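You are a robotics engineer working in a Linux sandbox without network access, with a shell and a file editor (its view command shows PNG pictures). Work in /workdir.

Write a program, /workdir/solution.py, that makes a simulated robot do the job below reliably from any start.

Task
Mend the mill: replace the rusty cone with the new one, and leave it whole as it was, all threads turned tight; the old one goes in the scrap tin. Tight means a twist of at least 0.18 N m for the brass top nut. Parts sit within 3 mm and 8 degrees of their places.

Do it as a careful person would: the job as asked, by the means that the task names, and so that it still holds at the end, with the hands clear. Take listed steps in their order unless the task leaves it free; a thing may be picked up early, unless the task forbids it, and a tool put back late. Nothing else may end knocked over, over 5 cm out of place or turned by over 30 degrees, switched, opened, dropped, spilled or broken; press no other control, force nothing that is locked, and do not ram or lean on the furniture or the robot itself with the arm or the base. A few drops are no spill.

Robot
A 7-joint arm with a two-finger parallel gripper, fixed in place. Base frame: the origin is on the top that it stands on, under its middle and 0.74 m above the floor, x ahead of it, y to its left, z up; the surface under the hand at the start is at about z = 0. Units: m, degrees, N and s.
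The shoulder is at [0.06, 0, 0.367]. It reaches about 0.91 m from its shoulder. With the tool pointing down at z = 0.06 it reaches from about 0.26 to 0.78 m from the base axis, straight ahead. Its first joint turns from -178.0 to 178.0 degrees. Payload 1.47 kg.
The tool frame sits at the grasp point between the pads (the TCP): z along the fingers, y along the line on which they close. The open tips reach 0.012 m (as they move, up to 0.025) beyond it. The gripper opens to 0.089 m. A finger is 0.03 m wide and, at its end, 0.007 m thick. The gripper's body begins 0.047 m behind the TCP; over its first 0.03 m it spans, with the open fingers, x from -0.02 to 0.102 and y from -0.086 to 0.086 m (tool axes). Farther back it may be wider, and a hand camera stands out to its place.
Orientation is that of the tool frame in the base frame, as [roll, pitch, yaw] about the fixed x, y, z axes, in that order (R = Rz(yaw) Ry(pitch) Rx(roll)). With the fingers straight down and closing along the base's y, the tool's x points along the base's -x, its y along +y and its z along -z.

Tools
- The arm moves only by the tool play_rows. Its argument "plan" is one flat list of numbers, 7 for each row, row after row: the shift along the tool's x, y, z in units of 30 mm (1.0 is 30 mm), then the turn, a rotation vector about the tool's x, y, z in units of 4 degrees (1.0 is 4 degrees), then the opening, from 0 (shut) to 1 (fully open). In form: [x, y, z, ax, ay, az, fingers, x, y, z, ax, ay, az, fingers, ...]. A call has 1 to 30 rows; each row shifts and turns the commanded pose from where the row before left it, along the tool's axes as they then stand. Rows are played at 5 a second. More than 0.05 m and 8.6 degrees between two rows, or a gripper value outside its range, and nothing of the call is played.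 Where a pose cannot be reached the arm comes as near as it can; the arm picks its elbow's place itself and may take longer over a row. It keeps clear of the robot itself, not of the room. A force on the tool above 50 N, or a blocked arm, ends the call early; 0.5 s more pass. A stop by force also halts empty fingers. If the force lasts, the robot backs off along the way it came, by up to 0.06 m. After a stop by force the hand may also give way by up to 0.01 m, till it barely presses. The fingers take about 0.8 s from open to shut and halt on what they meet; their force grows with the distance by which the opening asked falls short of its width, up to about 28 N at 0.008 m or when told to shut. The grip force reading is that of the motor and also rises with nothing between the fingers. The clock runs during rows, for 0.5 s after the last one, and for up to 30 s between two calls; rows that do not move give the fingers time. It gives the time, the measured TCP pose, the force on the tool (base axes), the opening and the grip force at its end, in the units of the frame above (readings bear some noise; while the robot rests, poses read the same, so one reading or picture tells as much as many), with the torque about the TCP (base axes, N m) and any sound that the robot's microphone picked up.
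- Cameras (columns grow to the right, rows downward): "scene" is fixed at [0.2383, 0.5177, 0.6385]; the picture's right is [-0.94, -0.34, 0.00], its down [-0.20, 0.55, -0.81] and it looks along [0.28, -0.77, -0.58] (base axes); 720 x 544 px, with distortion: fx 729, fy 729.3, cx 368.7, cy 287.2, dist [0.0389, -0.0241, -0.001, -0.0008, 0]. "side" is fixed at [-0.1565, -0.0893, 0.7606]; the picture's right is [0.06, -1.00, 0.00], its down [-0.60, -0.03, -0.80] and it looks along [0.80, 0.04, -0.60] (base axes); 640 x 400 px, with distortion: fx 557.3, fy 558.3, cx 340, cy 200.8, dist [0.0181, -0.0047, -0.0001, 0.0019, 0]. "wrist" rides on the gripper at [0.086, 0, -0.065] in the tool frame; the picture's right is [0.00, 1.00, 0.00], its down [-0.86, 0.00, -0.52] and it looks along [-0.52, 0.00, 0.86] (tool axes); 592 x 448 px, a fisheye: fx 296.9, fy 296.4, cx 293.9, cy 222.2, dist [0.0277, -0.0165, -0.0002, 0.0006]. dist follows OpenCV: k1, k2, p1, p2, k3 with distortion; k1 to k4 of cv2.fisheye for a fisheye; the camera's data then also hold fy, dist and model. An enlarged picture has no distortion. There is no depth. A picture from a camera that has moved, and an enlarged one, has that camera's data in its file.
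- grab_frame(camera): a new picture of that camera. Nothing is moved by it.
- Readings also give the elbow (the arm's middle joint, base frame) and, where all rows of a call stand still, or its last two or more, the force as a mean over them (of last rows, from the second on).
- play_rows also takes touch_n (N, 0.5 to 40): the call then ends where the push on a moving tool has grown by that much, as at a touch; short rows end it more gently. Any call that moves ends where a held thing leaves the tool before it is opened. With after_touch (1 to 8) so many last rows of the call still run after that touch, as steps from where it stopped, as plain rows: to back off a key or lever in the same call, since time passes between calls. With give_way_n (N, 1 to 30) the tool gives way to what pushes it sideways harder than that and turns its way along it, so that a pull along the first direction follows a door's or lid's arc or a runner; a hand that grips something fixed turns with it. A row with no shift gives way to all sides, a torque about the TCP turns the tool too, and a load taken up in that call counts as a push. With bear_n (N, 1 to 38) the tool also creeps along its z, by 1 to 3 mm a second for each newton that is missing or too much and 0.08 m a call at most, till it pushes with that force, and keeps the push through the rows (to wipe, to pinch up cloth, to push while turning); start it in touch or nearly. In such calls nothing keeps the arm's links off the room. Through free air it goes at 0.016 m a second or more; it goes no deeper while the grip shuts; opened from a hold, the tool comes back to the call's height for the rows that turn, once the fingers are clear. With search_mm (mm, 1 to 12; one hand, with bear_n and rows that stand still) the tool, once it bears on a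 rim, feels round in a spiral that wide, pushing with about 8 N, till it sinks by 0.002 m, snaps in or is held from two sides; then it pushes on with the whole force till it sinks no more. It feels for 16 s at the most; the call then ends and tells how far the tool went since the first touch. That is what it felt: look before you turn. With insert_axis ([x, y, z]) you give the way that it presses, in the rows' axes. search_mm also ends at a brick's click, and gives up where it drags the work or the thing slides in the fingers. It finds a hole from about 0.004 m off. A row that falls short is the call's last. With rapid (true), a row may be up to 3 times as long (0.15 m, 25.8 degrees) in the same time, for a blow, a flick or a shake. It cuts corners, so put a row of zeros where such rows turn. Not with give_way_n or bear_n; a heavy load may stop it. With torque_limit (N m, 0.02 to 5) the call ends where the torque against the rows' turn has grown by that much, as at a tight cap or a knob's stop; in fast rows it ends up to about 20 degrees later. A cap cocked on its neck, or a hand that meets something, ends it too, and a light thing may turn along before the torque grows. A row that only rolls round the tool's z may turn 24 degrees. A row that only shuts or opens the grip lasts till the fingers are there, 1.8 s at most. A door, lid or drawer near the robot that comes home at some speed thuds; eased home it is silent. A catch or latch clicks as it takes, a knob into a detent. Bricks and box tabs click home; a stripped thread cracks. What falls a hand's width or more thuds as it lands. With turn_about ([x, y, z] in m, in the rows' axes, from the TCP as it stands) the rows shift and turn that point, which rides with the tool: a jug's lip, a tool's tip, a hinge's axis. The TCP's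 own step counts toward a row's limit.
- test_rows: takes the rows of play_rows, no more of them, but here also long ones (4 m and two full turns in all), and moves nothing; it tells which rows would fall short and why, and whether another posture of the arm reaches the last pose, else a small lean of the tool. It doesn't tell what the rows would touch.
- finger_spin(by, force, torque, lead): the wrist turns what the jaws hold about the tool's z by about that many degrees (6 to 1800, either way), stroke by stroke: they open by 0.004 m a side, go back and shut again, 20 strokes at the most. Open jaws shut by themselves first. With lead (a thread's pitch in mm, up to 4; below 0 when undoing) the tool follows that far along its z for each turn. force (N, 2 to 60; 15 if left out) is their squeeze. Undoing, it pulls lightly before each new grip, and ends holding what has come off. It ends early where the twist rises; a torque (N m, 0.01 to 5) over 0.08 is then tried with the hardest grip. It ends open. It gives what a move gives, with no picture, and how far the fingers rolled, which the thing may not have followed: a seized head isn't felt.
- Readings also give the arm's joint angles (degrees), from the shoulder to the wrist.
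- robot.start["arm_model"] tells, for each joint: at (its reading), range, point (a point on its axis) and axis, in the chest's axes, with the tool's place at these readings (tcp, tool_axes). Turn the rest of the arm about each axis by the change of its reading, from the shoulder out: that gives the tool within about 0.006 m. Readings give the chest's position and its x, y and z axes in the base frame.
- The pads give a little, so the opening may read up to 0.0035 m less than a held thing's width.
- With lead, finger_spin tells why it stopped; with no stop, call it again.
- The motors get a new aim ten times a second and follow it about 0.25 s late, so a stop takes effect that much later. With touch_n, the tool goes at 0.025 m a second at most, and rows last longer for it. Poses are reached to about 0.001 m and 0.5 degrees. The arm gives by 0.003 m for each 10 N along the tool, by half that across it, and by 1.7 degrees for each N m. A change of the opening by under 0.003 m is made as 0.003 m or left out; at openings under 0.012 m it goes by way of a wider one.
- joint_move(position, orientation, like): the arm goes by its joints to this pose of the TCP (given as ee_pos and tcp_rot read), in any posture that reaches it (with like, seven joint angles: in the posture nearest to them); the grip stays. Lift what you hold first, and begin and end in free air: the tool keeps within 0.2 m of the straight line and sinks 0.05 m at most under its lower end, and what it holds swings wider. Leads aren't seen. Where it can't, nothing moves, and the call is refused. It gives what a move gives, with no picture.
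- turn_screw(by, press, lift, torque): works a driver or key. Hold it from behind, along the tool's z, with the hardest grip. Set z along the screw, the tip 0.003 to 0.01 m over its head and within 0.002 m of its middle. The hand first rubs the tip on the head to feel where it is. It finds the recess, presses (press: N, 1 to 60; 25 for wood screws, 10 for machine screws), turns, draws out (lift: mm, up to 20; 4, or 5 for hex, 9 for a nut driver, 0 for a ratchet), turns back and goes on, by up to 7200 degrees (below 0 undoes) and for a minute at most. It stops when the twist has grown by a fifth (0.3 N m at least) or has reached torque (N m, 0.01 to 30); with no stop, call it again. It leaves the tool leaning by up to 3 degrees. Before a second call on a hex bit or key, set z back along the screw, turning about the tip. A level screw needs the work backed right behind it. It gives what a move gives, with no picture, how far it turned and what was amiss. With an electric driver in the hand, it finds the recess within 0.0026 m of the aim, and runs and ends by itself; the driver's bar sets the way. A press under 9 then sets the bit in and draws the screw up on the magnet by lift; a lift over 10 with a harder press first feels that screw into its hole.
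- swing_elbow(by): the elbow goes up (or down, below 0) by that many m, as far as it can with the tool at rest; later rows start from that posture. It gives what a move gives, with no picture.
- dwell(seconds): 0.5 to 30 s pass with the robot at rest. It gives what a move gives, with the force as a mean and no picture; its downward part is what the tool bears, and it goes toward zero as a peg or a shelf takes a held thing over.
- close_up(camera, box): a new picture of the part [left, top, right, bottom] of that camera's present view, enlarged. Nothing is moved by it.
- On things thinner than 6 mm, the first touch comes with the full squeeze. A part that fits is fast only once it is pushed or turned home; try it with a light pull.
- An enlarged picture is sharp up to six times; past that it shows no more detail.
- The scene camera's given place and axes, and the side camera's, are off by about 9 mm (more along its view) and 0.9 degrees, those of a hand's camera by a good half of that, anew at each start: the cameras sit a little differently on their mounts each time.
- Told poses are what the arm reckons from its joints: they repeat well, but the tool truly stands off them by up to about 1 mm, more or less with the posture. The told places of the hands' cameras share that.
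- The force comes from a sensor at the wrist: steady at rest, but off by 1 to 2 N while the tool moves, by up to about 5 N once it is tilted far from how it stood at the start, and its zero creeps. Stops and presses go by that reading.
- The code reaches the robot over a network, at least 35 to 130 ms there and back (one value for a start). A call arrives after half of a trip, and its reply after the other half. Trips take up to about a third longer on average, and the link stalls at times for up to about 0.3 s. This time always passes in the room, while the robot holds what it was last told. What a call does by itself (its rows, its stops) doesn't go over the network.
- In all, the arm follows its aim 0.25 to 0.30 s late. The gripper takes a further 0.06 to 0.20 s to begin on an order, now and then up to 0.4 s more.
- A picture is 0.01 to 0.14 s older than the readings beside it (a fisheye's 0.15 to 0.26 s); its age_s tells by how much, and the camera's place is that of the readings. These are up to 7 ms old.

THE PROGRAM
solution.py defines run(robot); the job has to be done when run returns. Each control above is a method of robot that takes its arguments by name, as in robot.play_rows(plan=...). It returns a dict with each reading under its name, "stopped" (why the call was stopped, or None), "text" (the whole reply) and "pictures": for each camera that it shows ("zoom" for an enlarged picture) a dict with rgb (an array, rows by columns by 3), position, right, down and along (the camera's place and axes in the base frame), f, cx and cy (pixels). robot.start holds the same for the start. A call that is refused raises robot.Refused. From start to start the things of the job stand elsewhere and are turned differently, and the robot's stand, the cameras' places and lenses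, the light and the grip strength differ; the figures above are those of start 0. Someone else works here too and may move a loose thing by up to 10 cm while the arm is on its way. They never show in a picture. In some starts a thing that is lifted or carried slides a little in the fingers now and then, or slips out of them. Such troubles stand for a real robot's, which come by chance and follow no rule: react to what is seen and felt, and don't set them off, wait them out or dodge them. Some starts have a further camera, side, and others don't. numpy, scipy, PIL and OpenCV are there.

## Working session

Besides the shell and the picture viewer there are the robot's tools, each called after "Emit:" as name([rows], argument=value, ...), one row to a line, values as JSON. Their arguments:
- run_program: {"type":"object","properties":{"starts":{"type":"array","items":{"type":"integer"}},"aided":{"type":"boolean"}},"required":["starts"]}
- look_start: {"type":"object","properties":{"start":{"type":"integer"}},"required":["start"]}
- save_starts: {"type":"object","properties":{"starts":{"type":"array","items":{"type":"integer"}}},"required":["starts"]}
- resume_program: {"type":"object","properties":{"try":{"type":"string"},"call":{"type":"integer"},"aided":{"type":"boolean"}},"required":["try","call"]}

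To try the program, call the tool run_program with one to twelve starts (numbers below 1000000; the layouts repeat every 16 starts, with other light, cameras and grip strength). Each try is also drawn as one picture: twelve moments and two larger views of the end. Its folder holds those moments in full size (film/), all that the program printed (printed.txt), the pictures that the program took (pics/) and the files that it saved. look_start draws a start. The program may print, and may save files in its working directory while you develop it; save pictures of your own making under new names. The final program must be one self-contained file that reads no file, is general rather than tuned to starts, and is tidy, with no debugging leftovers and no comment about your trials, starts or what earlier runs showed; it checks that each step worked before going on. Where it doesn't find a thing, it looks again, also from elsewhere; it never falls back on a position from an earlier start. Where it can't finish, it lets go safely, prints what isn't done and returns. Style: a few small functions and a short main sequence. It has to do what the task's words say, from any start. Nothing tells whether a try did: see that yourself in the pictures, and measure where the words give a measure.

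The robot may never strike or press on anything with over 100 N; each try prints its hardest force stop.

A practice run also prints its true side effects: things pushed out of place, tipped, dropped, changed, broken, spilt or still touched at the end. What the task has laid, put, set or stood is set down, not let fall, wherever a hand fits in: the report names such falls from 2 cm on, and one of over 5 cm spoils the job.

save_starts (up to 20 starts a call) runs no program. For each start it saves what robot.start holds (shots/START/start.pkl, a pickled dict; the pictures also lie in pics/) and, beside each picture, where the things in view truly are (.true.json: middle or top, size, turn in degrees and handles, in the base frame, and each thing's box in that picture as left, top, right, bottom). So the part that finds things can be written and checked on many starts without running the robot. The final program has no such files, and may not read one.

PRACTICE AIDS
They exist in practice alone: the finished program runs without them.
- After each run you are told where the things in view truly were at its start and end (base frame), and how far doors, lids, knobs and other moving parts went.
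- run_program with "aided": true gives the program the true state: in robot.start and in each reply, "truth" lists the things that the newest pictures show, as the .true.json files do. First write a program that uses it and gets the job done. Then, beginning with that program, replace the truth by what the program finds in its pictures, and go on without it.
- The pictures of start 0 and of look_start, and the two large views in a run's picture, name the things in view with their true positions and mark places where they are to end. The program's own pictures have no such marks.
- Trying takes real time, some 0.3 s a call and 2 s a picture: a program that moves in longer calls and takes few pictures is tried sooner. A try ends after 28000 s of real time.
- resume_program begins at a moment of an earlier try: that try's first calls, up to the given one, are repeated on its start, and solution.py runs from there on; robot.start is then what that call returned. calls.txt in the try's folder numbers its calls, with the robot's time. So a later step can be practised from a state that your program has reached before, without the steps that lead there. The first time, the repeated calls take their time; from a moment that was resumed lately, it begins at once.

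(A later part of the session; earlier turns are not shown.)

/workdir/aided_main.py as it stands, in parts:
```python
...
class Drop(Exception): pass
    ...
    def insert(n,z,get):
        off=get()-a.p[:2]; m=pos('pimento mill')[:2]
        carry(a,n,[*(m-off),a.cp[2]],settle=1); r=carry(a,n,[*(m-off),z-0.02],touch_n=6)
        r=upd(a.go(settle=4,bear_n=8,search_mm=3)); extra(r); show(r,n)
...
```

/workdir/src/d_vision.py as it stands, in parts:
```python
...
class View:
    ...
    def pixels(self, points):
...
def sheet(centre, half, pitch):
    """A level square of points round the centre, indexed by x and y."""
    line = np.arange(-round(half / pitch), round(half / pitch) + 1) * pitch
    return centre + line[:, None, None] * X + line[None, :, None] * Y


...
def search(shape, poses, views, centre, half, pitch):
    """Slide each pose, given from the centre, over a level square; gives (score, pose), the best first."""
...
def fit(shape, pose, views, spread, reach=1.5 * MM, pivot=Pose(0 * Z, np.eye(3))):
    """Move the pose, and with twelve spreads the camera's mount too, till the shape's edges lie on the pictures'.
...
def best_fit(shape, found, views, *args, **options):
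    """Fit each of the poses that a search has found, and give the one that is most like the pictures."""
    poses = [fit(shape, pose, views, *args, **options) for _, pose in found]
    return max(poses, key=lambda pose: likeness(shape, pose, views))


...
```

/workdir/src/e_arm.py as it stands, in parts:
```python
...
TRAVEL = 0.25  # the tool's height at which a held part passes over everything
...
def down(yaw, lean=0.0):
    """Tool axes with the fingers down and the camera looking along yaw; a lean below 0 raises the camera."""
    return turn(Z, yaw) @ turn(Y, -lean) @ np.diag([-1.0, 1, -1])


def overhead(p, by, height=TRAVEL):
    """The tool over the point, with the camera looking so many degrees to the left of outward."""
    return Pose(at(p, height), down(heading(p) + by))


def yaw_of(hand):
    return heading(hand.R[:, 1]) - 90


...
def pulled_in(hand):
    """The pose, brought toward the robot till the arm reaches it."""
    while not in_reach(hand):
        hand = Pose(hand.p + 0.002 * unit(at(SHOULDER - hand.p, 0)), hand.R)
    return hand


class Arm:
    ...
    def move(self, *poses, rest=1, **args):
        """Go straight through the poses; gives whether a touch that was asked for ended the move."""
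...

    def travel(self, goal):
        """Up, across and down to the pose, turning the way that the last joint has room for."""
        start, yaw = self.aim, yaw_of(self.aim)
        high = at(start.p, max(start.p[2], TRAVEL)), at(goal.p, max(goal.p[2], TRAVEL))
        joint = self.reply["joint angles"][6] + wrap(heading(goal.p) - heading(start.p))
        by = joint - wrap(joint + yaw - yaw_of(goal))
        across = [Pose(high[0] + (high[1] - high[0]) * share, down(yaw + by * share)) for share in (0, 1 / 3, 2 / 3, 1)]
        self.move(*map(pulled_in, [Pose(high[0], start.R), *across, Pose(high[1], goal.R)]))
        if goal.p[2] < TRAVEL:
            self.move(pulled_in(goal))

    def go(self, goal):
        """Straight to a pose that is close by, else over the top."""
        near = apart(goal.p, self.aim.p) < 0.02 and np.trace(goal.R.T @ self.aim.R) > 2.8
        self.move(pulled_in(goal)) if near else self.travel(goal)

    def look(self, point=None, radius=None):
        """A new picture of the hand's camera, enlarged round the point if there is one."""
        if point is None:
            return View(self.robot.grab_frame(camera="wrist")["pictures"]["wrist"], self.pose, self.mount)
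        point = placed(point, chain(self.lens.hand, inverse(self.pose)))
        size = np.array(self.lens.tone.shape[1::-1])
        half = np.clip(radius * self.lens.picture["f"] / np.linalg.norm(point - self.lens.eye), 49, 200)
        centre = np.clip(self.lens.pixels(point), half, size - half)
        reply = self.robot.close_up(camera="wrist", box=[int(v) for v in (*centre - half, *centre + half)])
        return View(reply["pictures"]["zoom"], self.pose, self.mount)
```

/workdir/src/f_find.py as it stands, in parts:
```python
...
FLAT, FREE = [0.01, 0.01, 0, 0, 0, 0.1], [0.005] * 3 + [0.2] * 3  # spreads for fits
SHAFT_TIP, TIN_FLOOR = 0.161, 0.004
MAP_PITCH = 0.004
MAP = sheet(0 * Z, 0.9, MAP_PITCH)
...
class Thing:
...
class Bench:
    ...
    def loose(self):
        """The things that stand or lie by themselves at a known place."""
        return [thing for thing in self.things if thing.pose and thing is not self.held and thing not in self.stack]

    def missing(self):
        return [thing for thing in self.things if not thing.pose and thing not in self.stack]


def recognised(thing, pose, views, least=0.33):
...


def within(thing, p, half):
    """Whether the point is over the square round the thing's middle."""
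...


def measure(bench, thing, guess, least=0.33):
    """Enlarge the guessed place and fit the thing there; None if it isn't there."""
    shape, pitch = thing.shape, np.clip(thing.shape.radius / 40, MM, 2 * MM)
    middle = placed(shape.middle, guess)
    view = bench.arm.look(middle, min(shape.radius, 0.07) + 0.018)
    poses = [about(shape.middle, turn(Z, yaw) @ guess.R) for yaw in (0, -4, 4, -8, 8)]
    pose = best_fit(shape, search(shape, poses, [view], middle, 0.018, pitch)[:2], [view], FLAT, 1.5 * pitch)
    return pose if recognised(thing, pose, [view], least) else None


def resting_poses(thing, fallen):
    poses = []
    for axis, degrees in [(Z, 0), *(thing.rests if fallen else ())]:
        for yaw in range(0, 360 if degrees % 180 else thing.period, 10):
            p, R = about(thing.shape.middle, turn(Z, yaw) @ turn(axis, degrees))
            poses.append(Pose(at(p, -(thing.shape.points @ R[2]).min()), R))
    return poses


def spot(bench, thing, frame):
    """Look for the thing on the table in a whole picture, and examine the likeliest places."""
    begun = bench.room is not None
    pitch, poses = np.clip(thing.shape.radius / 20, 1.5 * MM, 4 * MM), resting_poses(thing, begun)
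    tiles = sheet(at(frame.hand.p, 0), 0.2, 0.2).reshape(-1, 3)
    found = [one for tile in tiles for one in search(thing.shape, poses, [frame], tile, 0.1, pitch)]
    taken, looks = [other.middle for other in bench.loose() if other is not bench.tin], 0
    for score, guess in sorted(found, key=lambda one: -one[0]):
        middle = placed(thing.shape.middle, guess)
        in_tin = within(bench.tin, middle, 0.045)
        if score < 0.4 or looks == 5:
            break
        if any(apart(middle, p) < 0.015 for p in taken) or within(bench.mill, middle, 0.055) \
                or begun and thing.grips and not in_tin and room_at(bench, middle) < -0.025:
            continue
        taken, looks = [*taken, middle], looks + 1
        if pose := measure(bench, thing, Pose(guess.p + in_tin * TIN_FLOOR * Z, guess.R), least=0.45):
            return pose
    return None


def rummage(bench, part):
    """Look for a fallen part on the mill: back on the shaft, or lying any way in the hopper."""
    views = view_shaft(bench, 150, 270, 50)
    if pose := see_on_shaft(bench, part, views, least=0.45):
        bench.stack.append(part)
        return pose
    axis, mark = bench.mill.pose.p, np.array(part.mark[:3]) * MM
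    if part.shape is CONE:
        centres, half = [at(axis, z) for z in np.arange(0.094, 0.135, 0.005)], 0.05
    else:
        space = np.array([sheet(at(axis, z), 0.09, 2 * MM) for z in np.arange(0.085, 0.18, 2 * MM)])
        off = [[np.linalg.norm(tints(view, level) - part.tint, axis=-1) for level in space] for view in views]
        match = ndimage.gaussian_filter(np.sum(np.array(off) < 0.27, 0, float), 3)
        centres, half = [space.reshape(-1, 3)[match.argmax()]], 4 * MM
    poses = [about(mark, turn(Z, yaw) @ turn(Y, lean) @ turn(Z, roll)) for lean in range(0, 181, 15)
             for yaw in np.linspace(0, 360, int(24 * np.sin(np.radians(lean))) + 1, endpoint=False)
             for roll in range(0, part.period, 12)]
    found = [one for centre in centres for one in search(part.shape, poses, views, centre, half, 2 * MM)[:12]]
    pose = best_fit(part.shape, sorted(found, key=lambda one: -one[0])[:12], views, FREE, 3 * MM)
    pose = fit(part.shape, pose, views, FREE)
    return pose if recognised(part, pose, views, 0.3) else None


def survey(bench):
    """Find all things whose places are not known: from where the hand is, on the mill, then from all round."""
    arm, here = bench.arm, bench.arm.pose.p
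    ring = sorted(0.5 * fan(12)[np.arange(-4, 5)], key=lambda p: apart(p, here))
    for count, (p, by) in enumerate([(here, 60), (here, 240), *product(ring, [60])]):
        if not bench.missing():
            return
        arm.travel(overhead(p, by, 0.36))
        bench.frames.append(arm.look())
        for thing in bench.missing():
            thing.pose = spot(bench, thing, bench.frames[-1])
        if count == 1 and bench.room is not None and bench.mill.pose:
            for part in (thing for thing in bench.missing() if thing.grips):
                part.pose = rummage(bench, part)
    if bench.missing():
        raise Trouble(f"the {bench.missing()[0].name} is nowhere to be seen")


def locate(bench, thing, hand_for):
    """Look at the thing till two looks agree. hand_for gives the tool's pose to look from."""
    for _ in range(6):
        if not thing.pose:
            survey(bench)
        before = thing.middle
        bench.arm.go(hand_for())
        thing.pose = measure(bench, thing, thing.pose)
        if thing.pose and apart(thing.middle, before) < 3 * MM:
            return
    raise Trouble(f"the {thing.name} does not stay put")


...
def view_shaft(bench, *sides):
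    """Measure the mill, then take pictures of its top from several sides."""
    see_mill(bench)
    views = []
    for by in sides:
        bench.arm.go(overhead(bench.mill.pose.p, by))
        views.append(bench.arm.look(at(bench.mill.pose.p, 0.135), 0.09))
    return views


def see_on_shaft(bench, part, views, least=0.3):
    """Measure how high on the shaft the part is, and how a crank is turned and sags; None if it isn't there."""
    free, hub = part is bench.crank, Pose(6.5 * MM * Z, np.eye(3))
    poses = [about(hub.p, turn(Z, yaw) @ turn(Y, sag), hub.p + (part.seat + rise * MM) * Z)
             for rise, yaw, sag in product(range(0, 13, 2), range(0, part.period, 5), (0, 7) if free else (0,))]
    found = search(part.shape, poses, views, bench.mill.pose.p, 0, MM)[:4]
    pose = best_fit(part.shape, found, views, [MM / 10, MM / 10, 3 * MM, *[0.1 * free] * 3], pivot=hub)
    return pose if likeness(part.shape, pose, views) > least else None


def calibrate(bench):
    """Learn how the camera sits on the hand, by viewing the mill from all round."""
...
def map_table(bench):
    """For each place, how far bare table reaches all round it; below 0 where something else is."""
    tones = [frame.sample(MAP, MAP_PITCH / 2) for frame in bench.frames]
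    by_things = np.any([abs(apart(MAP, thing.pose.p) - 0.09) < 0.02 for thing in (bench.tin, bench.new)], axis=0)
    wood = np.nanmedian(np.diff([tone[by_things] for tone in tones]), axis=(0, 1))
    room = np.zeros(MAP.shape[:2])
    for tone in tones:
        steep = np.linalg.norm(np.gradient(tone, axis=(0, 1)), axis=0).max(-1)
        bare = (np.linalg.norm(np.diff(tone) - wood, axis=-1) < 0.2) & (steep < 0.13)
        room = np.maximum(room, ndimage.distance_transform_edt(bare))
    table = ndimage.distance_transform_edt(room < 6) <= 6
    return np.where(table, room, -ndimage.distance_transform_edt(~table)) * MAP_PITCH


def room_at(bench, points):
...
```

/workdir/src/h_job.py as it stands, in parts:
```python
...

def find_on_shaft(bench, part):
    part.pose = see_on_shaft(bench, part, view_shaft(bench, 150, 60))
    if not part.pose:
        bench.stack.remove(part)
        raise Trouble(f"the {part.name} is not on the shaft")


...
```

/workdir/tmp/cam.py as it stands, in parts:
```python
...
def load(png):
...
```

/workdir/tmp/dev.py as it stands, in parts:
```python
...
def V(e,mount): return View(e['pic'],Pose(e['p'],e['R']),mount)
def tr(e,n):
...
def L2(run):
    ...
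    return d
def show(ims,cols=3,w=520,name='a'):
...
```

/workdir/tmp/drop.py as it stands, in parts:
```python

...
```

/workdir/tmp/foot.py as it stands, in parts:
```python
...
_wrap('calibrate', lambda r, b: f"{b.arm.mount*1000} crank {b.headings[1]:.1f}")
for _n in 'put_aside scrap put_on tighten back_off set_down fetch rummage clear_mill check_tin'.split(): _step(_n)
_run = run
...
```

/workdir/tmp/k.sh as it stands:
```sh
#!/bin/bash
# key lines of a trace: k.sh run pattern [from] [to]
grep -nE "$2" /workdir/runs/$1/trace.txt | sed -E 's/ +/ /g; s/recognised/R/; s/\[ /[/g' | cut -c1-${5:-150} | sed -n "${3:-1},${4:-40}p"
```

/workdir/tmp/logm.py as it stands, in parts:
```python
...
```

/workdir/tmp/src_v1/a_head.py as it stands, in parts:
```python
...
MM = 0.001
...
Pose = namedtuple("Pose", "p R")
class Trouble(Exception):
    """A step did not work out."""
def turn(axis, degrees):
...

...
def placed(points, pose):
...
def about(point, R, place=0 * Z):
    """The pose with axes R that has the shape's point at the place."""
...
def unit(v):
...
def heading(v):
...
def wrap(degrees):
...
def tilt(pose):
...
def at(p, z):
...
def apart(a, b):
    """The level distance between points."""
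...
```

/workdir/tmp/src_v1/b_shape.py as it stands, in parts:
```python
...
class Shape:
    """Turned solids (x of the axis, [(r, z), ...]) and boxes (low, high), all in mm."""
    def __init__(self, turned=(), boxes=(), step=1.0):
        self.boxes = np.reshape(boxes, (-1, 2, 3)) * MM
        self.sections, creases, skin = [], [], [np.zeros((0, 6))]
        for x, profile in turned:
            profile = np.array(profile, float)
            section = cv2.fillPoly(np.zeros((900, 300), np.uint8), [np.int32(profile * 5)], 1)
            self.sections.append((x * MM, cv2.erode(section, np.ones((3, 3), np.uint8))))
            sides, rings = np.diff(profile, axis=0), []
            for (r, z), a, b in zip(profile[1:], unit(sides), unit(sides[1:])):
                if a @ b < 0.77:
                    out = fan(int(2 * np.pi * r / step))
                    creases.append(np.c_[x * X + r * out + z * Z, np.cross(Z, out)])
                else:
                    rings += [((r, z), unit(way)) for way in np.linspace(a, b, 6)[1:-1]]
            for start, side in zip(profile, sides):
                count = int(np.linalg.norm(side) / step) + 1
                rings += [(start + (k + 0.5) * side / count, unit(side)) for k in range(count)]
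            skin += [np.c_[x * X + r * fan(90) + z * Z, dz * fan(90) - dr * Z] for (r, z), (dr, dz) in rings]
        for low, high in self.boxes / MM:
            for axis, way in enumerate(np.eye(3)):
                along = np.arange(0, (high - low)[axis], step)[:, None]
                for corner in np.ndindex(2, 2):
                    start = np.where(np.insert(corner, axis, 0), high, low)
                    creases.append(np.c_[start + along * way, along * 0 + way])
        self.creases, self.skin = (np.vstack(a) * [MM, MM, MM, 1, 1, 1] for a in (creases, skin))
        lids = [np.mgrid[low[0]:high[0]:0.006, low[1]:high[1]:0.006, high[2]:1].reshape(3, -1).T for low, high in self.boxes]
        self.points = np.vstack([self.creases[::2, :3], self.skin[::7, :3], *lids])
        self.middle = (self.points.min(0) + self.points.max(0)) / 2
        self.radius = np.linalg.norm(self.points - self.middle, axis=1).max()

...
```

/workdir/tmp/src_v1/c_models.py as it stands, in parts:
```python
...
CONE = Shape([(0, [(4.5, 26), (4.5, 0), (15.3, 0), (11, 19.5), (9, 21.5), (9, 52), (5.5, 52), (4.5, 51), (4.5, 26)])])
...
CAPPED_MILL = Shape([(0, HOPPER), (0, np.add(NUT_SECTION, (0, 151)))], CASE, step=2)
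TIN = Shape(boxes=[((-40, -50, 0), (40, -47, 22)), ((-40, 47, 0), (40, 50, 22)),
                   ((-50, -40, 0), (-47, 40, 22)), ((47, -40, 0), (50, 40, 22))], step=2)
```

```bash
cd /workdir && python3 - <<'EOF'
def sub(f,a,b,n=1):
    s=open(f).read(); assert s.count(a)>=1,(f,a); open(f,'w').write(s.replace(a,b,n))
sub('src/c_models.py','''TIN = Shape(boxes=[((-40, -50, 0), (40, -47, 22)), ((-40, 47, 0), (40, 50, 22)),
                   ((-50, -40, 0), (-47, 40, 22)), ((47, -40, 0), (50, 40, 22))], step=2)''','''TIN = Shape(boxes=[((-42, -49.7, 21.5), (42, -46.7, 22)), ((-42, 46.7, 21.5), (42, 49.7, 22)),
                   ((-49.7, -42, 21.5), (-46.7, 42, 22)), ((46.7, -42, 21.5), (49.7, 42, 22))], step=2)  # its rim''')
sub('src/b_shape.py',"np.arange(0, (high - low)[axis], step)","np.arange(step / 2, (high - low)[axis], step)")
sub('src/f_find.py',"poses.append(Pose(at(p, -(thing.shape.points @ R[2]).min()), R))","poses.append(Pose(at(p, -(thing.shape.points @ R[2]).min() if degrees else 0), R))")
EOF
cat > tmp/t_joint.py <<'EOF'
exec(open('/workdir/tmp/dev.py').read())
from multiprocessing import Pool
def rank(found,sh,true):
    seen=[];sc=[];r=None
    for s,p in sorted(found,key=lambda o:-o[0]):
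        mid=placed(sh.middle,p)
        if any(apart(mid,q)<.015 for q in seen): continue
        seen.append(mid)
        if apart(mid,true)<.012: r=r or (len(seen),s)
        else: sc.append(s)
    return f"{r[0]}:{r[1]:.2f}/{sc[0]:.2f}" if r else '-'
def one(run):
    d=L2(run); fr=[]
    for l in open(f'/workdir/runs/{run}/trace.txt'):
        if 'calibrate' in l: break
        m=re.match(r'\d+ pic (\d+) grab',l)
        if m: fr.append(int(m[1]))
    fr=fr[1:2]+fr[-3:]; out=run
    for name,sh,per,pitch in (('new cone',CONE,1,1.5*MM),('scrap tin',TIN,90,3*MM)):
        true=np.array([t for t in (tr(e,name) for e in d['log']) if t][0]['centre'])
        th=Thing(name,sh,0,0,per); poses=resting_poses(th,False); views=[V(d['log'][k],d['mount']) for k in fr]
        tiles=sheet(at(views[-1].hand.p,0),.2,.2).reshape(-1,3)
        out+=f' | {name} d{apart(true,views[-1].hand.p):.2f} '
        for vs in [[v] for v in views]+[views]:
            out+=rank([o for t in tiles for o in search(sh,poses,vs,t,.1,pitch)],sh,true)+' '
    return out
print('\n'.join(Pool(6).map(one,[os.path.basename(x) for x in sorted(glob.glob('/workdir/runs/01[34]*')) if '013_start1' not in x])))
EOF
python3 tmp/t_joint.py
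```

```text
013_start0 | new cone d0.22 - - 1:0.79/0.42 1:0.68/0.48 1:0.36/0.29  | scrap tin d0.21 - 91:0.19/0.53 1:0.77/0.61 1:0.79/0.53 1:0.44/0.42 
013_start2 | new cone d0.26 1:0.79/0.45 1:0.67/0.43 1:0.71/0.41 1:0.82/0.40 1:0.63/0.31  | scrap tin d0.24 - - 1:0.80/0.66 1:0.82/0.59 2:0.40/0.44 
013_start3 | new cone d0.15 1:0.59/0.50 1:0.59/0.41 2:0.43/0.46 1:0.53/0.41 1:0.48/0.30  | scrap tin d0.19 1:0.75/0.52 1:0.74/0.54 9:0.37/0.50 1:0.74/0.54 1:0.64/0.37 
014_start1 | new cone d0.23 - 1:0.67/0.44 1:0.71/0.43 1:0.75/0.37 1:0.51/0.18  | scrap tin d0.21 - 59:0.24/0.56 1:0.84/0.58 1:0.82/0.54 1:0.50/0.29 
014_start11 | new cone d0.31 - - - 1:0.57/0.45 7:0.17/0.19  | scrap tin d0.23 - - 1:0.86/0.52 1:0.84/0.55 1:0.45/0.26 
014_start15 | new cone d0.28 1:0.47/0.46 1:0.66/0.41 - 1:0.54/0.46 1:0.40/0.26  | scrap tin d0.18 1:0.74/0.64 5:0.48/0.58 1:0.76/0.42 1:0.66/0.55 1:0.62/0.47 
014_start5 | new cone d0.30 1:0.59/0.49 - 1:0.79/0.45 1:0.74/0.43 1:0.45/0.24  | scrap tin d0.21 1:0.79/0.64 27:0.32/0.60 1:0.87/0.55 1:0.83/0.54 1:0.64/0.41 
014_start6 | new cone d0.15 1:0.71/0.45 1:0.65/0.40 1:0.70/0.43 1:0.76/0.48 1:0.57/0.27  | scrap tin d0.23 1:0.78/0.53 - 1:0.88/0.60 1:0.84/0.64 1:0.55/0.38 
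014_start7 | new cone d0.15 1:0.74/0.55 1:0.77/0.40 1:0.60/0.39 8:0.37/0.45 1:0.56/0.28  | scrap tin d0.19 - 50:0.27/0.53 1:0.83/0.42 1:0.81/0.61 1:0.46/0.35 
```

```bash
cd /workdir && python3 - <<'EOF'
import pickle,numpy as np
np.set_printoptions(precision=2,suppress=True)
for n in range(16):
    s=pickle.load(open(f'shots/{n}/start.pkl','rb'))
    print(n,*[f"{k} {np.array(v['position'])}" for k,v in s['pictures'].items() if k!='wrist'],'elbow',np.array(s['elbow']))
EOF
python3 - <<'EOF'
exec(open('/workdir/tmp/dev.py').read())
d=L2('014_start15'); fr=[e for e in d['log'] if e['pic']['rgb'].shape[1]==592 and e['pic'].get('model')=='fisheye']
print([(i,e['p'].round(2),round(yaw_of(Pose(e['p'],e['R'])))) for i,e in enumerate(fr)][:16])
up=[e for e in fr if e['R'][1,0]<-.5]
show([e['pic']['rgb'] for e in up[:2]],2,640)
EOF
```

```text
0 scene [0.24 0.52 0.64] side [-0.16 -0.09  0.76] elbow [ 0.05 -0.23  0.56]
1 scene [-0.19  0.01  0.83] side [-0.14 -0.63  1.37] elbow [0.06 0.04 0.66]
2 scene [ 0.56 -0.04  0.8 ] side [ 0.   -0.58  1.04] elbow [0.03 0.07 0.66]
3 scene [ 0.4  -0.49  0.6 ] side [ 0.2  -0.55  1.04] elbow [0.06 0.01 0.66]
4 scene [0.17 0.04 0.86] side [ 0.23 -0.62  1.02] elbow [0.05 0.08 0.66]
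5 scene [0.25 0.49 0.69] side [ 0.32 -0.17  1.05] elbow [ 0.1  -0.04  0.66]
6 scene [-0.19  0.1   0.64] side [-0.12 -0.55  0.98] elbow [ 0.05 -0.03  0.66]
7 scene [-0.16 -0.08  0.84] side [ 0.07 -0.68  1.  ] elbow [0.06 0.01 0.66]
8 scene [-0.35 -0.05  0.67] side [ 0.03 -0.63  1.01] elbow [ 0.03 -0.1   0.65]
9 scene [0.34 0.14 0.8 ] side [-0.01 -0.67  1.04] elbow [ 0.05 -0.07  0.66]
10 scene [-0.38  0.08  0.68] side [-0.15 -0.43  1.03] elbow [0.08 0.03 0.66]
11 scene [-0.04 -0.36  1.04] side [ 0.52 -0.48  1.37] elbow [0.07 0.04 0.66]
12 scene [-0.24 -0.02  0.72] side [ 0.07 -0.71  1.04] elbow [0.07 0.02 0.66]
13 scene [ 0.13 -0.    0.83] side [-0.19 -0.54  1.29] elbow [ 0.06 -0.02  0.66]
14 scene [0.48 0.03 0.87] side [ 0.01 -0.52  1.07] elbow [0.04 0.09 0.65]
15 scene [ 0.29 -0.05  0.82] side [-0.36 -0.07  0.46] elbow [ 0.06 -0.04  0.66]
[(0, array([ 0.04, -0.46,  0.36]), 0), (1, array([ 0.05, -0.5 ,  0.36]), -25), (2, array([ 0.35, -0.45,  0.33]), 8), (3, array([ 0.35, -0.45,  0.24]), -262), (4, array([ 0.35, -0.45,  0.27]), -172), (5, array([ 0.19, -0.49,  0.36]), -9), (6, array([ 0.19, -0.49,  0.36]), -189), (7, array([ 0.21, -0.55,  0.36]), -9), (8, array([ 0.21, -0.55,  0.36]), -189), (9, array([ 0.25, -0.43,  0.36]), 0), (10, array([-0.  , -0.5 ,  0.36]), -30), (11, array([ 0.43, -0.25,  0.36]), 30), (12, array([-0.25, -0.43,  0.36]), -60), (13, array([ 0.09, -0.25,  0.36]), -10), (14, array([ 0.09, -0.25,  0.36]), -190), (15, array([ 0.25, -0.43,  0.36]), 0)]
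```

View /workdir/tmp/a.png

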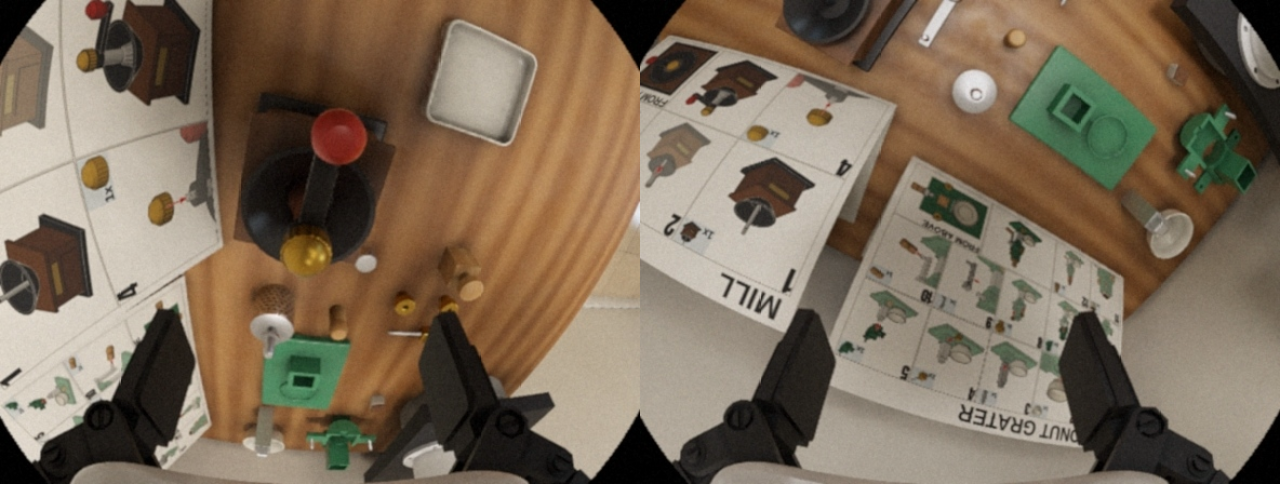

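```bash
cd /workdir && python3 - <<'EOF'
def sub(f,a,b,n=1):
    s=open(f).read(); assert s.count(a)>=1,(f,a); open(f,'w').write(s.replace(a,b,n))
def cut(f,a,b,new):
    s=open(f).read(); i=s.index(a); j=s.index(b,i+1) if b else len(s); open(f,'w').write(s[:i]+new+s[j:])
D,E,F,G,H=['src/'+x for x in ('d_vision.py','e_arm.py','f_find.py','g_grasp.py','h_job.py')]
cut(E,'    def travel','    def go','''    def travel(self, goal):
        """Up, round the base and down to the pose, turning the way that the last joint has room for."""
        start, yaw = self.aim, yaw_of(self.aim)
        up, over = (at(p, max(p[2], TRAVEL)) for p in (start.p, goal.p))
        sweep = wrap(heading(over) - heading(up))
        joint = self.reply["joint angles"][6] + sweep
        by = joint - wrap(joint + yaw - yaw_of(goal))
        across = [Pose(turn(Z, sweep * share) @ (up + (over @ turn(Z, sweep) - up) * share), down(yaw + by * share))
                  for share in np.linspace(0, 1, 4)]
        self.move(*map(pulled_in, [Pose(up, start.R), *across, Pose(over, goal.R)]))
        if goal.p[2] < TRAVEL:
            self.move(pulled_in(goal))

''')
sub(E,'''        if point is None:
            return View''','''        if radius is None:
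            return View''')
sub(E,"enlarged round the point if there is one","enlarged round the point if a radius is given")
s=open(E).read().rstrip('\n')+'''

    def look_round(self, p, sides, point=None, radius=None):
        """Pictures with the tool at p and the camera on several sides."""
        views = []
        for by in sides:
            self.go(overhead(p, by, p[2]))
            views.append(self.look(point, radius))
        return views


'''
open(E,'w').write(s)
cut(F,'def measure','def resting_poses','''def zoom_on(thing, guess):
    return placed(thing.shape.middle, guess), min(thing.shape.radius, 0.07) + 0.018


def measure(thing, guess, views, least=0.33):
    """Fit the thing near its guessed pose; None if it isn't there."""
    shape, pitch = thing.shape, np.clip(thing.shape.radius / 40, MM, 2 * MM)
    poses = [about(shape.middle, turn(Z, yaw) @ guess.R) for yaw in (0, -4, 4, -8, 8)]
    found = search(shape, poses, views, placed(shape.middle, guess), 0.018, pitch)
    pose = best_fit(shape, found[:2], views, FLAT, 1.5 * pitch)
    if len(views) > 1 and tilt(pose) > 15:
        pose = fit(shape, fit(shape, pose, views, FREE, 3 * MM), views, FREE)
    return pose if recognised(thing, pose, views, least) else None


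''')
cut(F,'def spot','def rummage','''def could_be_at(bench, thing, p):
    """A fallen part lies where the table was bare before, or at one of the things that were there."""
    if bench.room is None or not thing.grips:
        return True
    by_mill = within(bench.mill, p, 0.095) and not within(bench.mill, p, 0.06)
    return by_mill or within(bench.tin, p, 0.08) or room_at(bench, p) > 0.006 and not within(bench.mill, p, 0.06)


def spot(bench, thing, frames):
    """Look for the thing on the table in whole pictures, and examine the likeliest places from two sides."""
    arm, begun = bench.arm, bench.room is not None
    pitch, poses = np.clip(thing.shape.radius / 20, 1.5 * MM, 3 * MM), resting_poses(thing, begun)
    tiles = sheet(at(arm.aim.p, 0), 0.2, 0.2).reshape(-1, 3)
    found = [one for tile, frame in product(tiles, frames) for one in search(thing.shape, poses, [frame], tile, 0.1, pitch)]
    taken, looks = [other.middle for other in bench.loose() if other is not bench.tin], 0
    for score, guess in sorted(found, key=lambda one: -one[0]):
        middle = placed(thing.shape.middle, guess)
        if score < 0.42 or looks == 4:
            break
        if any(apart(middle, p) < 0.015 for p in taken if thing.grips or looks) or not could_be_at(bench, thing, middle):
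            continue
        taken, looks = [*taken, middle], looks + 1
        guess = Pose(guess.p + within(bench.tin, middle, 0.045) * TIN_FLOOR * Z, guess.R)
        toward = heading(middle - arm.aim.p) - heading(arm.aim.p)
        sides = np.clip((toward + np.array([-55, 55])) % 360, 25, 335)[:1 + bool(bench.headings)]
        if pose := measure(thing, guess, arm.look_round(arm.aim.p, sides, *zoom_on(thing, guess)), least=0.45):
            return pose
    return None


''')
cut(F,'def survey','def locate','''def survey(bench, thing):
    """Find the thing: round the hand, on the mill if it is a part, then from further lookouts."""
    arm, here = bench.arm, bench.arm.pose.p
    middle = heading(bench.mill.pose.p if bench.mill.pose else here)
    lookouts = [np.clip(apart(here, 0 * Z), 0.45, 0.62) * unit(at(here, 0))]
    lookouts += [turn(Z, middle + by) @ X * reach for by, reach in ((-25, 0.6), (25, 0.5), (-50, 0.5), (50, 0.5))]
    places = [at(p, LOOKOUT) for p in lookouts]
    if thing.grips and bench.room is not None:
        places.insert(int(apart(here, bench.mill.pose.p) > 0.15), None)
    for p in places:
        if p is None:
            thing.pose = rummage(bench, thing)
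        else:
            frames = arm.look_round(p, (60, 180, 300))
            bench.frames += frames
            thing.pose = spot(bench, thing, frames)
        if thing.pose:
            return
    raise Trouble(f"the {thing.name} is nowhere to be seen")


''')
sub(F,'''            survey(bench)
        before''','''            survey(bench, thing)
        before''')
sub(F,"thing.pose = measure(bench, thing, thing.pose)","thing.pose = measure(thing, thing.pose, [bench.arm.look(*zoom_on(thing, thing.pose))])")
cut(F,'''    views = []
    for by in sides:''','def see_on_shaft','''    axis = bench.mill.pose.p
    return bench.arm.look_round(at(axis, TRAVEL), sides, at(axis, 0.135), 0.09)


''')
sub(F,"        bench.frames.append(arm.look())\n        views.append","        views.append")
sub(F,"SHAFT_TIP, TIN_FLOOR = 0.161, 0.004\n","SHAFT_TIP, TIN_FLOOR, LOOKOUT = 0.161, 0.004, 0.36\n")
sub(F,'''    table = ndimage.distance_transform_edt(room < 6) <= 6
    return np.where(table, room, -ndimage.distance_transform_edt(~table)) * MAP_PITCH''','''    patches = ndimage.label(room >= 6)[0]
    table = ndimage.distance_transform_edt(~np.isin(patches, patches[by_things & (patches > 0)])) <= 6
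    room = np.where(table, room, -ndimage.distance_transform_edt(~table)) * MAP_PITCH
    return np.where(apart(MAP, bench.new.pose.p) < 0.035, np.maximum(room, 0.01), room)''')
cut(H,"    survey(bench)\n","def find_on_shaft",'''    while bench.missing():
        survey(bench, bench.missing()[0])
        if not bench.headings:
            calibrate(bench)
    if bench.room is None:
        bench.room = map_table(bench)


''')
sub(H,"            survey(bench)\n","            survey(bench, part)\n")
# reuse the pictures of the last lookout while nothing has been moved
sub(F,'''            frames = arm.look_round(p, (60, 180, 300))
            bench.frames += frames
            thing.pose = spot(bench, thing, frames)
''','''            if bench.room is not None or not bench.frames or apart(p, bench.frames[-1].hand.p) > 0.01:
                bench.frames += arm.look_round(p, (60, 180, 300))
            thing.pose = spot(bench, thing, bench.frames[-3:])
''')
T='tmp/foot.py'
sub(T,"fetch rummage clear_mill","fetch rummage survey clear_mill")
EOF
sed -i 's/^SEED.*/SEED, MAXD, PD, ROWS = 1, 3, {"top nut": .6, "crank": .4, "rusty cone": .5, "new cone": .6}, [3, 4, 5, 7, 9, 11, 13]/' tmp/p1.py
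python3 build.py tmp/foot.py tmp/drop.py tmp/p1.py; grep -n "def spot" -A22 src/f_find.py | grep -n taken
```

```text
1177 lines
7:103-    taken, looks = [other.middle for other in bench.loose() if other is not bench.tin], 0
12:108-        if any(apart(middle, p) < 0.015 for p in taken if thing.grips or looks) or not could_be_at(bench, thing, middle):
14:110-        taken, looks = [*taken, middle], looks + 1
```

```bash
cd /workdir && python3 - <<'EOF'
def sub(f,a,b,n=1):
    s=open(f).read(); assert s.count(a)>=1,(f,a); open(f,'w').write(s.replace(a,b,n))
F='src/f_find.py'
sub(F,"if other is not bench.tin], 0","if bench.tin not in (other, thing)], 0")
sub(F," for p in taken if thing.grips or looks)"," for p in taken)")
EOF
python3 build.py tmp/foot.py tmp/drop.py tmp/p1.py
```

```text
1177 lines
```

Emit:
run_program(starts=[1,11,15,6], aided=true)

```text
start 1: the program ran to its end; ended at 1142 s after 407 calls; force stops 0; side effects: none; picture: runs/015_start1/film.png
truly, at the start (base frame, m): pimento mill middle [0.301, -0.66, 0.081], turned -132.0 degrees; new cone middle [0.255, -0.43, 0.026], turned 149.0 degrees; mill crank middle [0.28, -0.685, 0.155], turned -132.0 degrees; brass top nut middle [0.301, -0.66, 0.161], turned -132.0 degrees; rusty cone middle [0.301, -0.66, 0.112], turned -132.0 degrees; scrap tin top [0.132, -0.532, 0.004], turned -95.0 degrees; coconut grater leaflet middle [0.584, -0.07, 0.133], turned -90.0 degrees; grater drum middle [0.37, -0.258, 0.046], turned -90.0 degrees; green grater base middle [0.32, -0.105, 0.023], turned -90.0 degrees; crank grip middle [0.29, -0.25, 0.023], turned -90.0 degrees; grater crank middle [0.308, -0.34, 0.016], turned 0.0 degrees; thumb nut middle [0.212, -0.286, 0.012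], turned -90.0 degrees; lock pin middle [0.178, -0.225, 0.009], turned -90.0 degrees
truly, at the end (base frame, m): pimento mill middle [0.302, -0.66, 0.081], turned -132.0 degrees; new cone middle [0.301, -0.66, 0.112], turned 121.0 degrees; mill crank middle [0.279, -0.686, 0.152], turned -130.0 degrees; brass top nut middle [0.337, -0.569, 0.011], turned -38.0 degrees; rusty cone middle [0.131, -0.533, 0.03], turned 102.0 degrees; scrap tin top [0.132, -0.532, 0.004], turned -95.0 degrees; scrap tin middle [0.132, -0.532, 0.011], turned -95.0 degrees; wooden pusher middle [0.165, -0.352, 0.035], turned -90.0 degrees; pimento mill leaflet middle [0.549, -0.529, 0.133], turned -88.0 degrees; grater crank middle [0.308, -0.34, 0.016], turned 0.0 degrees; thumb nut middle [0.212, -0.286, 0.012], turned -90.0 degrees
Trouble: the part slipped out of the fingers
Trouble: the fingers cannot get at the top nut
Trouble: the fingers cannot get at the top nut
Trouble: the fingers cannot get at the top nut
Trouble: the fingers cannot get at the top nut
Trouble: the fingers cannot get at the top nut
Trouble: the fingers cannot get at the top nut
Trouble: the fingers cannot get at the top nut
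Trouble: the fingers cannot get at the top nut
Trouble: the fingers cannot get at the top nut
Trouble: the fingers cannot get at the top nut
Trouble: the fingers cannot get at the top nut

start 11: the simulator could not run this start; take another

start 15: the program ran to its end; ended at 1421 s after 455 calls; force stops 0; side effects: none; picture: runs/015_start15/film.png
truly, at the start (base frame, m): pimento mill middle [0.351, -0.439, 0.081], turned -95.0 degrees; new cone middle [0.239, -0.703, 0.026], turned -60.0 degrees; mill crank middle [0.348, -0.472, 0.155], turned -95.0 degrees; brass top nut middle [0.351, -0.439, 0.161], turned -95.0 degrees; rusty cone middle [0.351, -0.439, 0.112], turned -95.0 degrees; scrap tin top [0.207, -0.552, 0.004], turned 87.0 degrees; wooden pusher middle [0.165, -0.352, 0.035], turned -90.0 degrees; thumb nut middle [0.15, -0.286, 0.012], turned -90.0 degrees; scrap tin middle [0.207, -0.552, 0.011], turned 87.0 degrees; thumb nut middle [0.212, -0.286, 0.012], turned -90.0 degrees; lock pin middle [0.179, -0.225, 0.009], turned -90.0 degrees
truly, at the end (base frame, m): pimento mill middle [0.288, -0.422, 0.081], turned -96.0 degrees; new cone middle [0.438, -0.625, 0.012], turned -80.0 degrees; mill crank middle [0.042, -0.578, 0.017], turned -15.0 degrees; brass top nut middle [0.076, -0.436, 0.011], turned -60.0 degrees; rusty cone middle [0.208, -0.552, 0.03], turned 136.0 degrees; scrap tin top [0.207, -0.552, 0.004], turned 87.0 degrees; grater crank middle [0.308, -0.34, 0.016], turned 0.0 degrees; wooden pusher middle [0.165, -0.352, 0.035], turned -90.0 degrees; scrap tin middle [0.207, -0.552, 0.011], turned 87.0 degrees; thumb nut middle [0.212, -0.286, 0.012], turned -90.0 degrees; grater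 drum middle [0.37, -0.258, 0.046], turned -90.0 degrees; crank grip middle [0.29, -0.25, 0.023], turned -90.0 degrees; thumb nut middle [0.15, -0.286, 0.012], turned -90.0 degrees; pimento mill leaflet middle [0.552, -0.531, 0.133], turned -85.0 degrees; lock pin middle [0.179, -0.225, 0.009], turned -90.0 degrees; green grater base middle [0.32, -0.105, 0.023], turned -90.0 degrees
Trouble: the part slipped out of the fingers
Trouble: the part slipped out of the fingers
Trouble: the new cone is nowhere to be seen
Trouble: the fingers did not get the new cone
Trouble: the fingers did not get the new cone
Trouble: the fingers did not get the new cone
Trouble: the fingers did not get the new cone
Trouble: the fingers did not get the new cone
Trouble: the fingers did not get the new cone
Trouble: the fingers did not get the new cone
Trouble: the fingers did not get the new cone
Trouble: the fingers did not get the new cone

start 6: the simulator could not run this start; take another
```

```bash
cd /workdir; ls runs | tail -5; tmp/k.sh 015_start1 '!!|== (r|p|s)|nut True|see_' 1 200 165 | sed 's/tint \[[0-9 -]*\]//' | grep -A9 DROP; echo; tmp/k.sh 015_start15 '!!|== (r|p|s)|(cone|nut|crank|mill) True|see_|stopped' 1 200 165 | sed 's/tint \[[0-9 -]*\]//; s/stopped in row/STOP/; s/ j \[.*\] / /' | grep -A42 -m1 DROP
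```

```text
014_start7
015_start1
015_start11
015_start15
015_start6
80:!! EMULATED DROP
81:!! TROUBLE the part slipped out of the fingers
86:== survey top nut
87:== rummage top nut
98: see_on_shaft top nut like 0.28 dzNone None 
111: R top nut True like 0.83  [336.9 -567.7 10.6] y8.0 t0.0 err [-0.1 1.3 -0.4] y-38 t0
113:== put_aside crank
121: see_on_shaft crank like 0.68 dz1.7 [278.4 -685.3 152.4] y-131.0 t7.3 err [-0.6 -0.3 0.4] y-132 t7
127:== set_down
130: see_held crank True like 0.63 [-0.6 0. 26.1] lean 5.4 err [-0.3 0.4 0.8] y178 t6

116:!! EMULATED DROP
117:!! TROUBLE the part slipped out of the fingers
122:== survey rusty cone
123:== rummage rusty cone
126: R mill True like 0.74  [351.9 -439. 80.5] y-5.6 t0.0 err [0.9 -0. -0.5] y-95 t0
134: see_on_shaft rusty cone like 0.51 dz1.5 [352.1 -439.3 113.5] y0.0 t0.0 err [1.1 -0.3 1.5] y-91 t0
136:== scrap rusty cone
139: R mill True like 0.74  [351.8 -439.3 80.5] y-5.8 t0.0 err [0.8 -0.3 -0.5] y-95 t0
144: see_on_shaft rusty cone like 0.50 dz0.3 [351.9 -439.3 112.3] y0.0 t0.0 err [0.9 -0.3 0.3] y-91 t0
153:== set_down
156: see_held rusty cone True like 0.71 [-0.4 -0. 49.4] lean 1.5 err [-0.7 0.2 3. ] y136 t0
159:118 465s play_r touch_n=3 [208.3 -551.6 56.3] y1 l0 F [-1.2 -0.2 -0.9] w17.5 STOP 2: the force on the tool changed by as muc
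164: R rusty cone True like 0.92  [209.1 -551.9 30. ] y-144.8 t0.0 err [1.1 0.1 0. ] y136 t0
171: R rusty cone True like 0.85  [209. -551.7 30. ] y-144.8 t0.0 err [1. 0.3 0. ] y136 t0
172:== put_on new cone
176: R new cone True like 0.62  [238.9 -703.9 26. ] y8.0 t0.0 err [-0.1 -0.9 -0. ] y-60 t0
179: R new cone True like 0.77  [238. -703.3 26. ] y12.0 t0.0 err [-1. -0.3 0. ] y-60 t0
185:!! EMULATED DROP
186:!! TROUBLE the part slipped out of the fingers
191:== survey new cone
219:== rummage new cone
222: R mill True like 0.83  [351.6 -439.2 80.5] y-5.5 t0.0 err [0.6 -0.2 -0.5] y-95 t0
230: see_on_shaft new cone like 0.03 dzNone None 
335:!! TROUBLE the new cone is nowhere to be seen
340:== survey new cone
358:== rummage new cone
361: R mill True like 0.82  [351.9 -439. 80.5] y-5.5 t0.0 err [0.9 -0. -0.5] y-95 t0
369: see_on_shaft new cone like 0.04 dzNone None 
370: R new cone True like 0.34  [341.9 -446. 128.6] y30.1 t26.8 err [-96.1 179. 116.6] y-80 t97
372:== put_aside new cone
380:!! TROUBLE the fingers did not get the new cone
385:== survey new cone
386:== rummage new cone
389: R mill True like 0.82  [351.9 -439.1 80.5] y-5.5 t0.0 err [0.9 -0.1 -0.5] y-95 t0
397: see_on_shaft new cone like 0.05 dzNone None 
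398: R new cone True like 0.32  [342. -446. 128.7] y30.1 t26.6 err [-96. 179. 116.7] y-80 t97
400:== put_aside new cone
408:!! TROUBLE the fingers did not get the new cone
413:== survey new cone
414:== rummage new cone
417: R mill True like 0.83  [352. -439. 80.5] y-5.8 t0.0 err [1. 0. -0.5] y-95 t0
425: see_on_shaft new cone like 0.04 dzNone None 
426: R new cone True like 0.34  [341.8 -446. 129. ] y30.1 t26.9 err [-96.2 179. 117. ] y-80 t97
```

```bash
cd /workdir && for r in 11 6; do ls runs/015_start$r; tail -3 runs/015_start$r/trace.txt 2>/dev/null | cut -c1-160; done; sed -n '191,335p' runs/015_start15/trace.txt | grep recogn | sed -E 's/ +/ /g' | awk '{print $4,$6,$8,$9,$10,$11,$12,$13,$14,$15}' | head -22; python3 - <<'EOF'
exec(open('tmp/dev.py').read())
d=L2('015_start15'); m=d['mount']
class B: pass
b=B(); b.room=d['room']; P=np.array([.438,-.625,.012]); print(room_at(b,P))
fr=[(i,e) for i,e in enumerate(d['log']) if e['pic'].get('model')=='fisheye' and i>30]
ims=[]
for i,e in fr[:18]:
    u,v=V(e,m).pixels(P).astype(int)
    if 30<u<560 and 30<v<418 and len(ims)<8:
        print(i,e['p'].round(2),end=';'); ims.append(cv2.resize(e['pic']['rgb'][v-30:v+30,u-30:u+30],(300,300),interpolation=cv2.INTER_CUBIC))
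show(ims,4,300)
EOF
```

```text
pics
printed.txt
solution.py
trace.txt
895 2760s play_r [ 341.9 -478.7  249.3] y-4 l-0 F [-1.4 -0.6 -0.2] w88.8 j [-10  36 -61 102  35  64 102]  
896 pic 395 close_up
    see_on_shaft crank like 0.16 dzNone None 
pics
printed.txt
solution.py
trace.txt
821 pic 354 close_up
    see_on_shaft crank like 0.12 dzNone None 
    recognised crank False like 0.10 tint [29 21] [ 402.9 -553.6   89.3] y-30.6 t161.7 err [-24.1  91.4  76.3] y99 t76
False 0.27 [56 13] [ 70.6 -588.6 26. ] y-4.0
False 0.23 [26 37] [ 441.7 -588.6 13.1] y-96.3 t96.9
False 0.22 [4 5] [ 194.2 -564.6 17.5] y32.4 t95.2
False 0.25 [41 26] [ 221.9 -552.6 17.6] y179.8 t96.9
like tint 6] [ 351.6 -439.2 80.5] y-5.5 t0.0 err
False 0.21 [5 7] [ 341.5 -445.7 128.5] y30.0 t27.1
False 0.14 [5 7] [ 10.9 -570.9 26. ] y4.0
False 0.24 [56 12] [ 69.9 -589.8 26. ] y8.0
False 0.18 [4 7] [ 189.6 -556.1 10.9] y-4.6 t104.4
False 0.26 [ 7 11] [ 205.1 -573.1 16.7] y86.6
False 0.18 [17 62] [ 218. -284.2 27.4] y172.0 t178.3
False 0.13 [29 39] [ 419. -446.9 10.1] y-153.9 t97.9
False 0.27 [1 3] [ 355.6 -272.1 26. ] y8.0
False 0.21 [19 26] [ 285.7 -348.8 9.4] y154.7 t91.1
False 0.26 [4 4] [ 11.5 -570.4 26. ] y0.0
False 0.05 [24 28] [ 24.2 -557.7 13. ] y-107.1
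False 0.15 [23 23] [ -5.3 -568.7 21.6] y176.0 t177.1
False 0.16 [24 66] [ 56.4 -436.3 28.4] y172.0 t178.8
False 0.19 [22 28] [ 288. -233.6 10.2] y-60.1 t96.7
False 0.24 [ 43 103] [ 220.6 -274. 26. ]
False 0.19 [28 46] [ 282.3 -253.6 14.9] y37.5 t98.7
0.028
42 [ 0.21 -0.58  0.36];43 [ 0.21 -0.58  0.36];44 [ 0.21 -0.58  0.36];57 [ 0.14 -0.58  0.36];58 [ 0.14 -0.58  0.36];69 [ 0.45 -0.22  0.36];70 [ 0.45 -0.22  0.36];79 [-0.1  -0.49  0.36];
```

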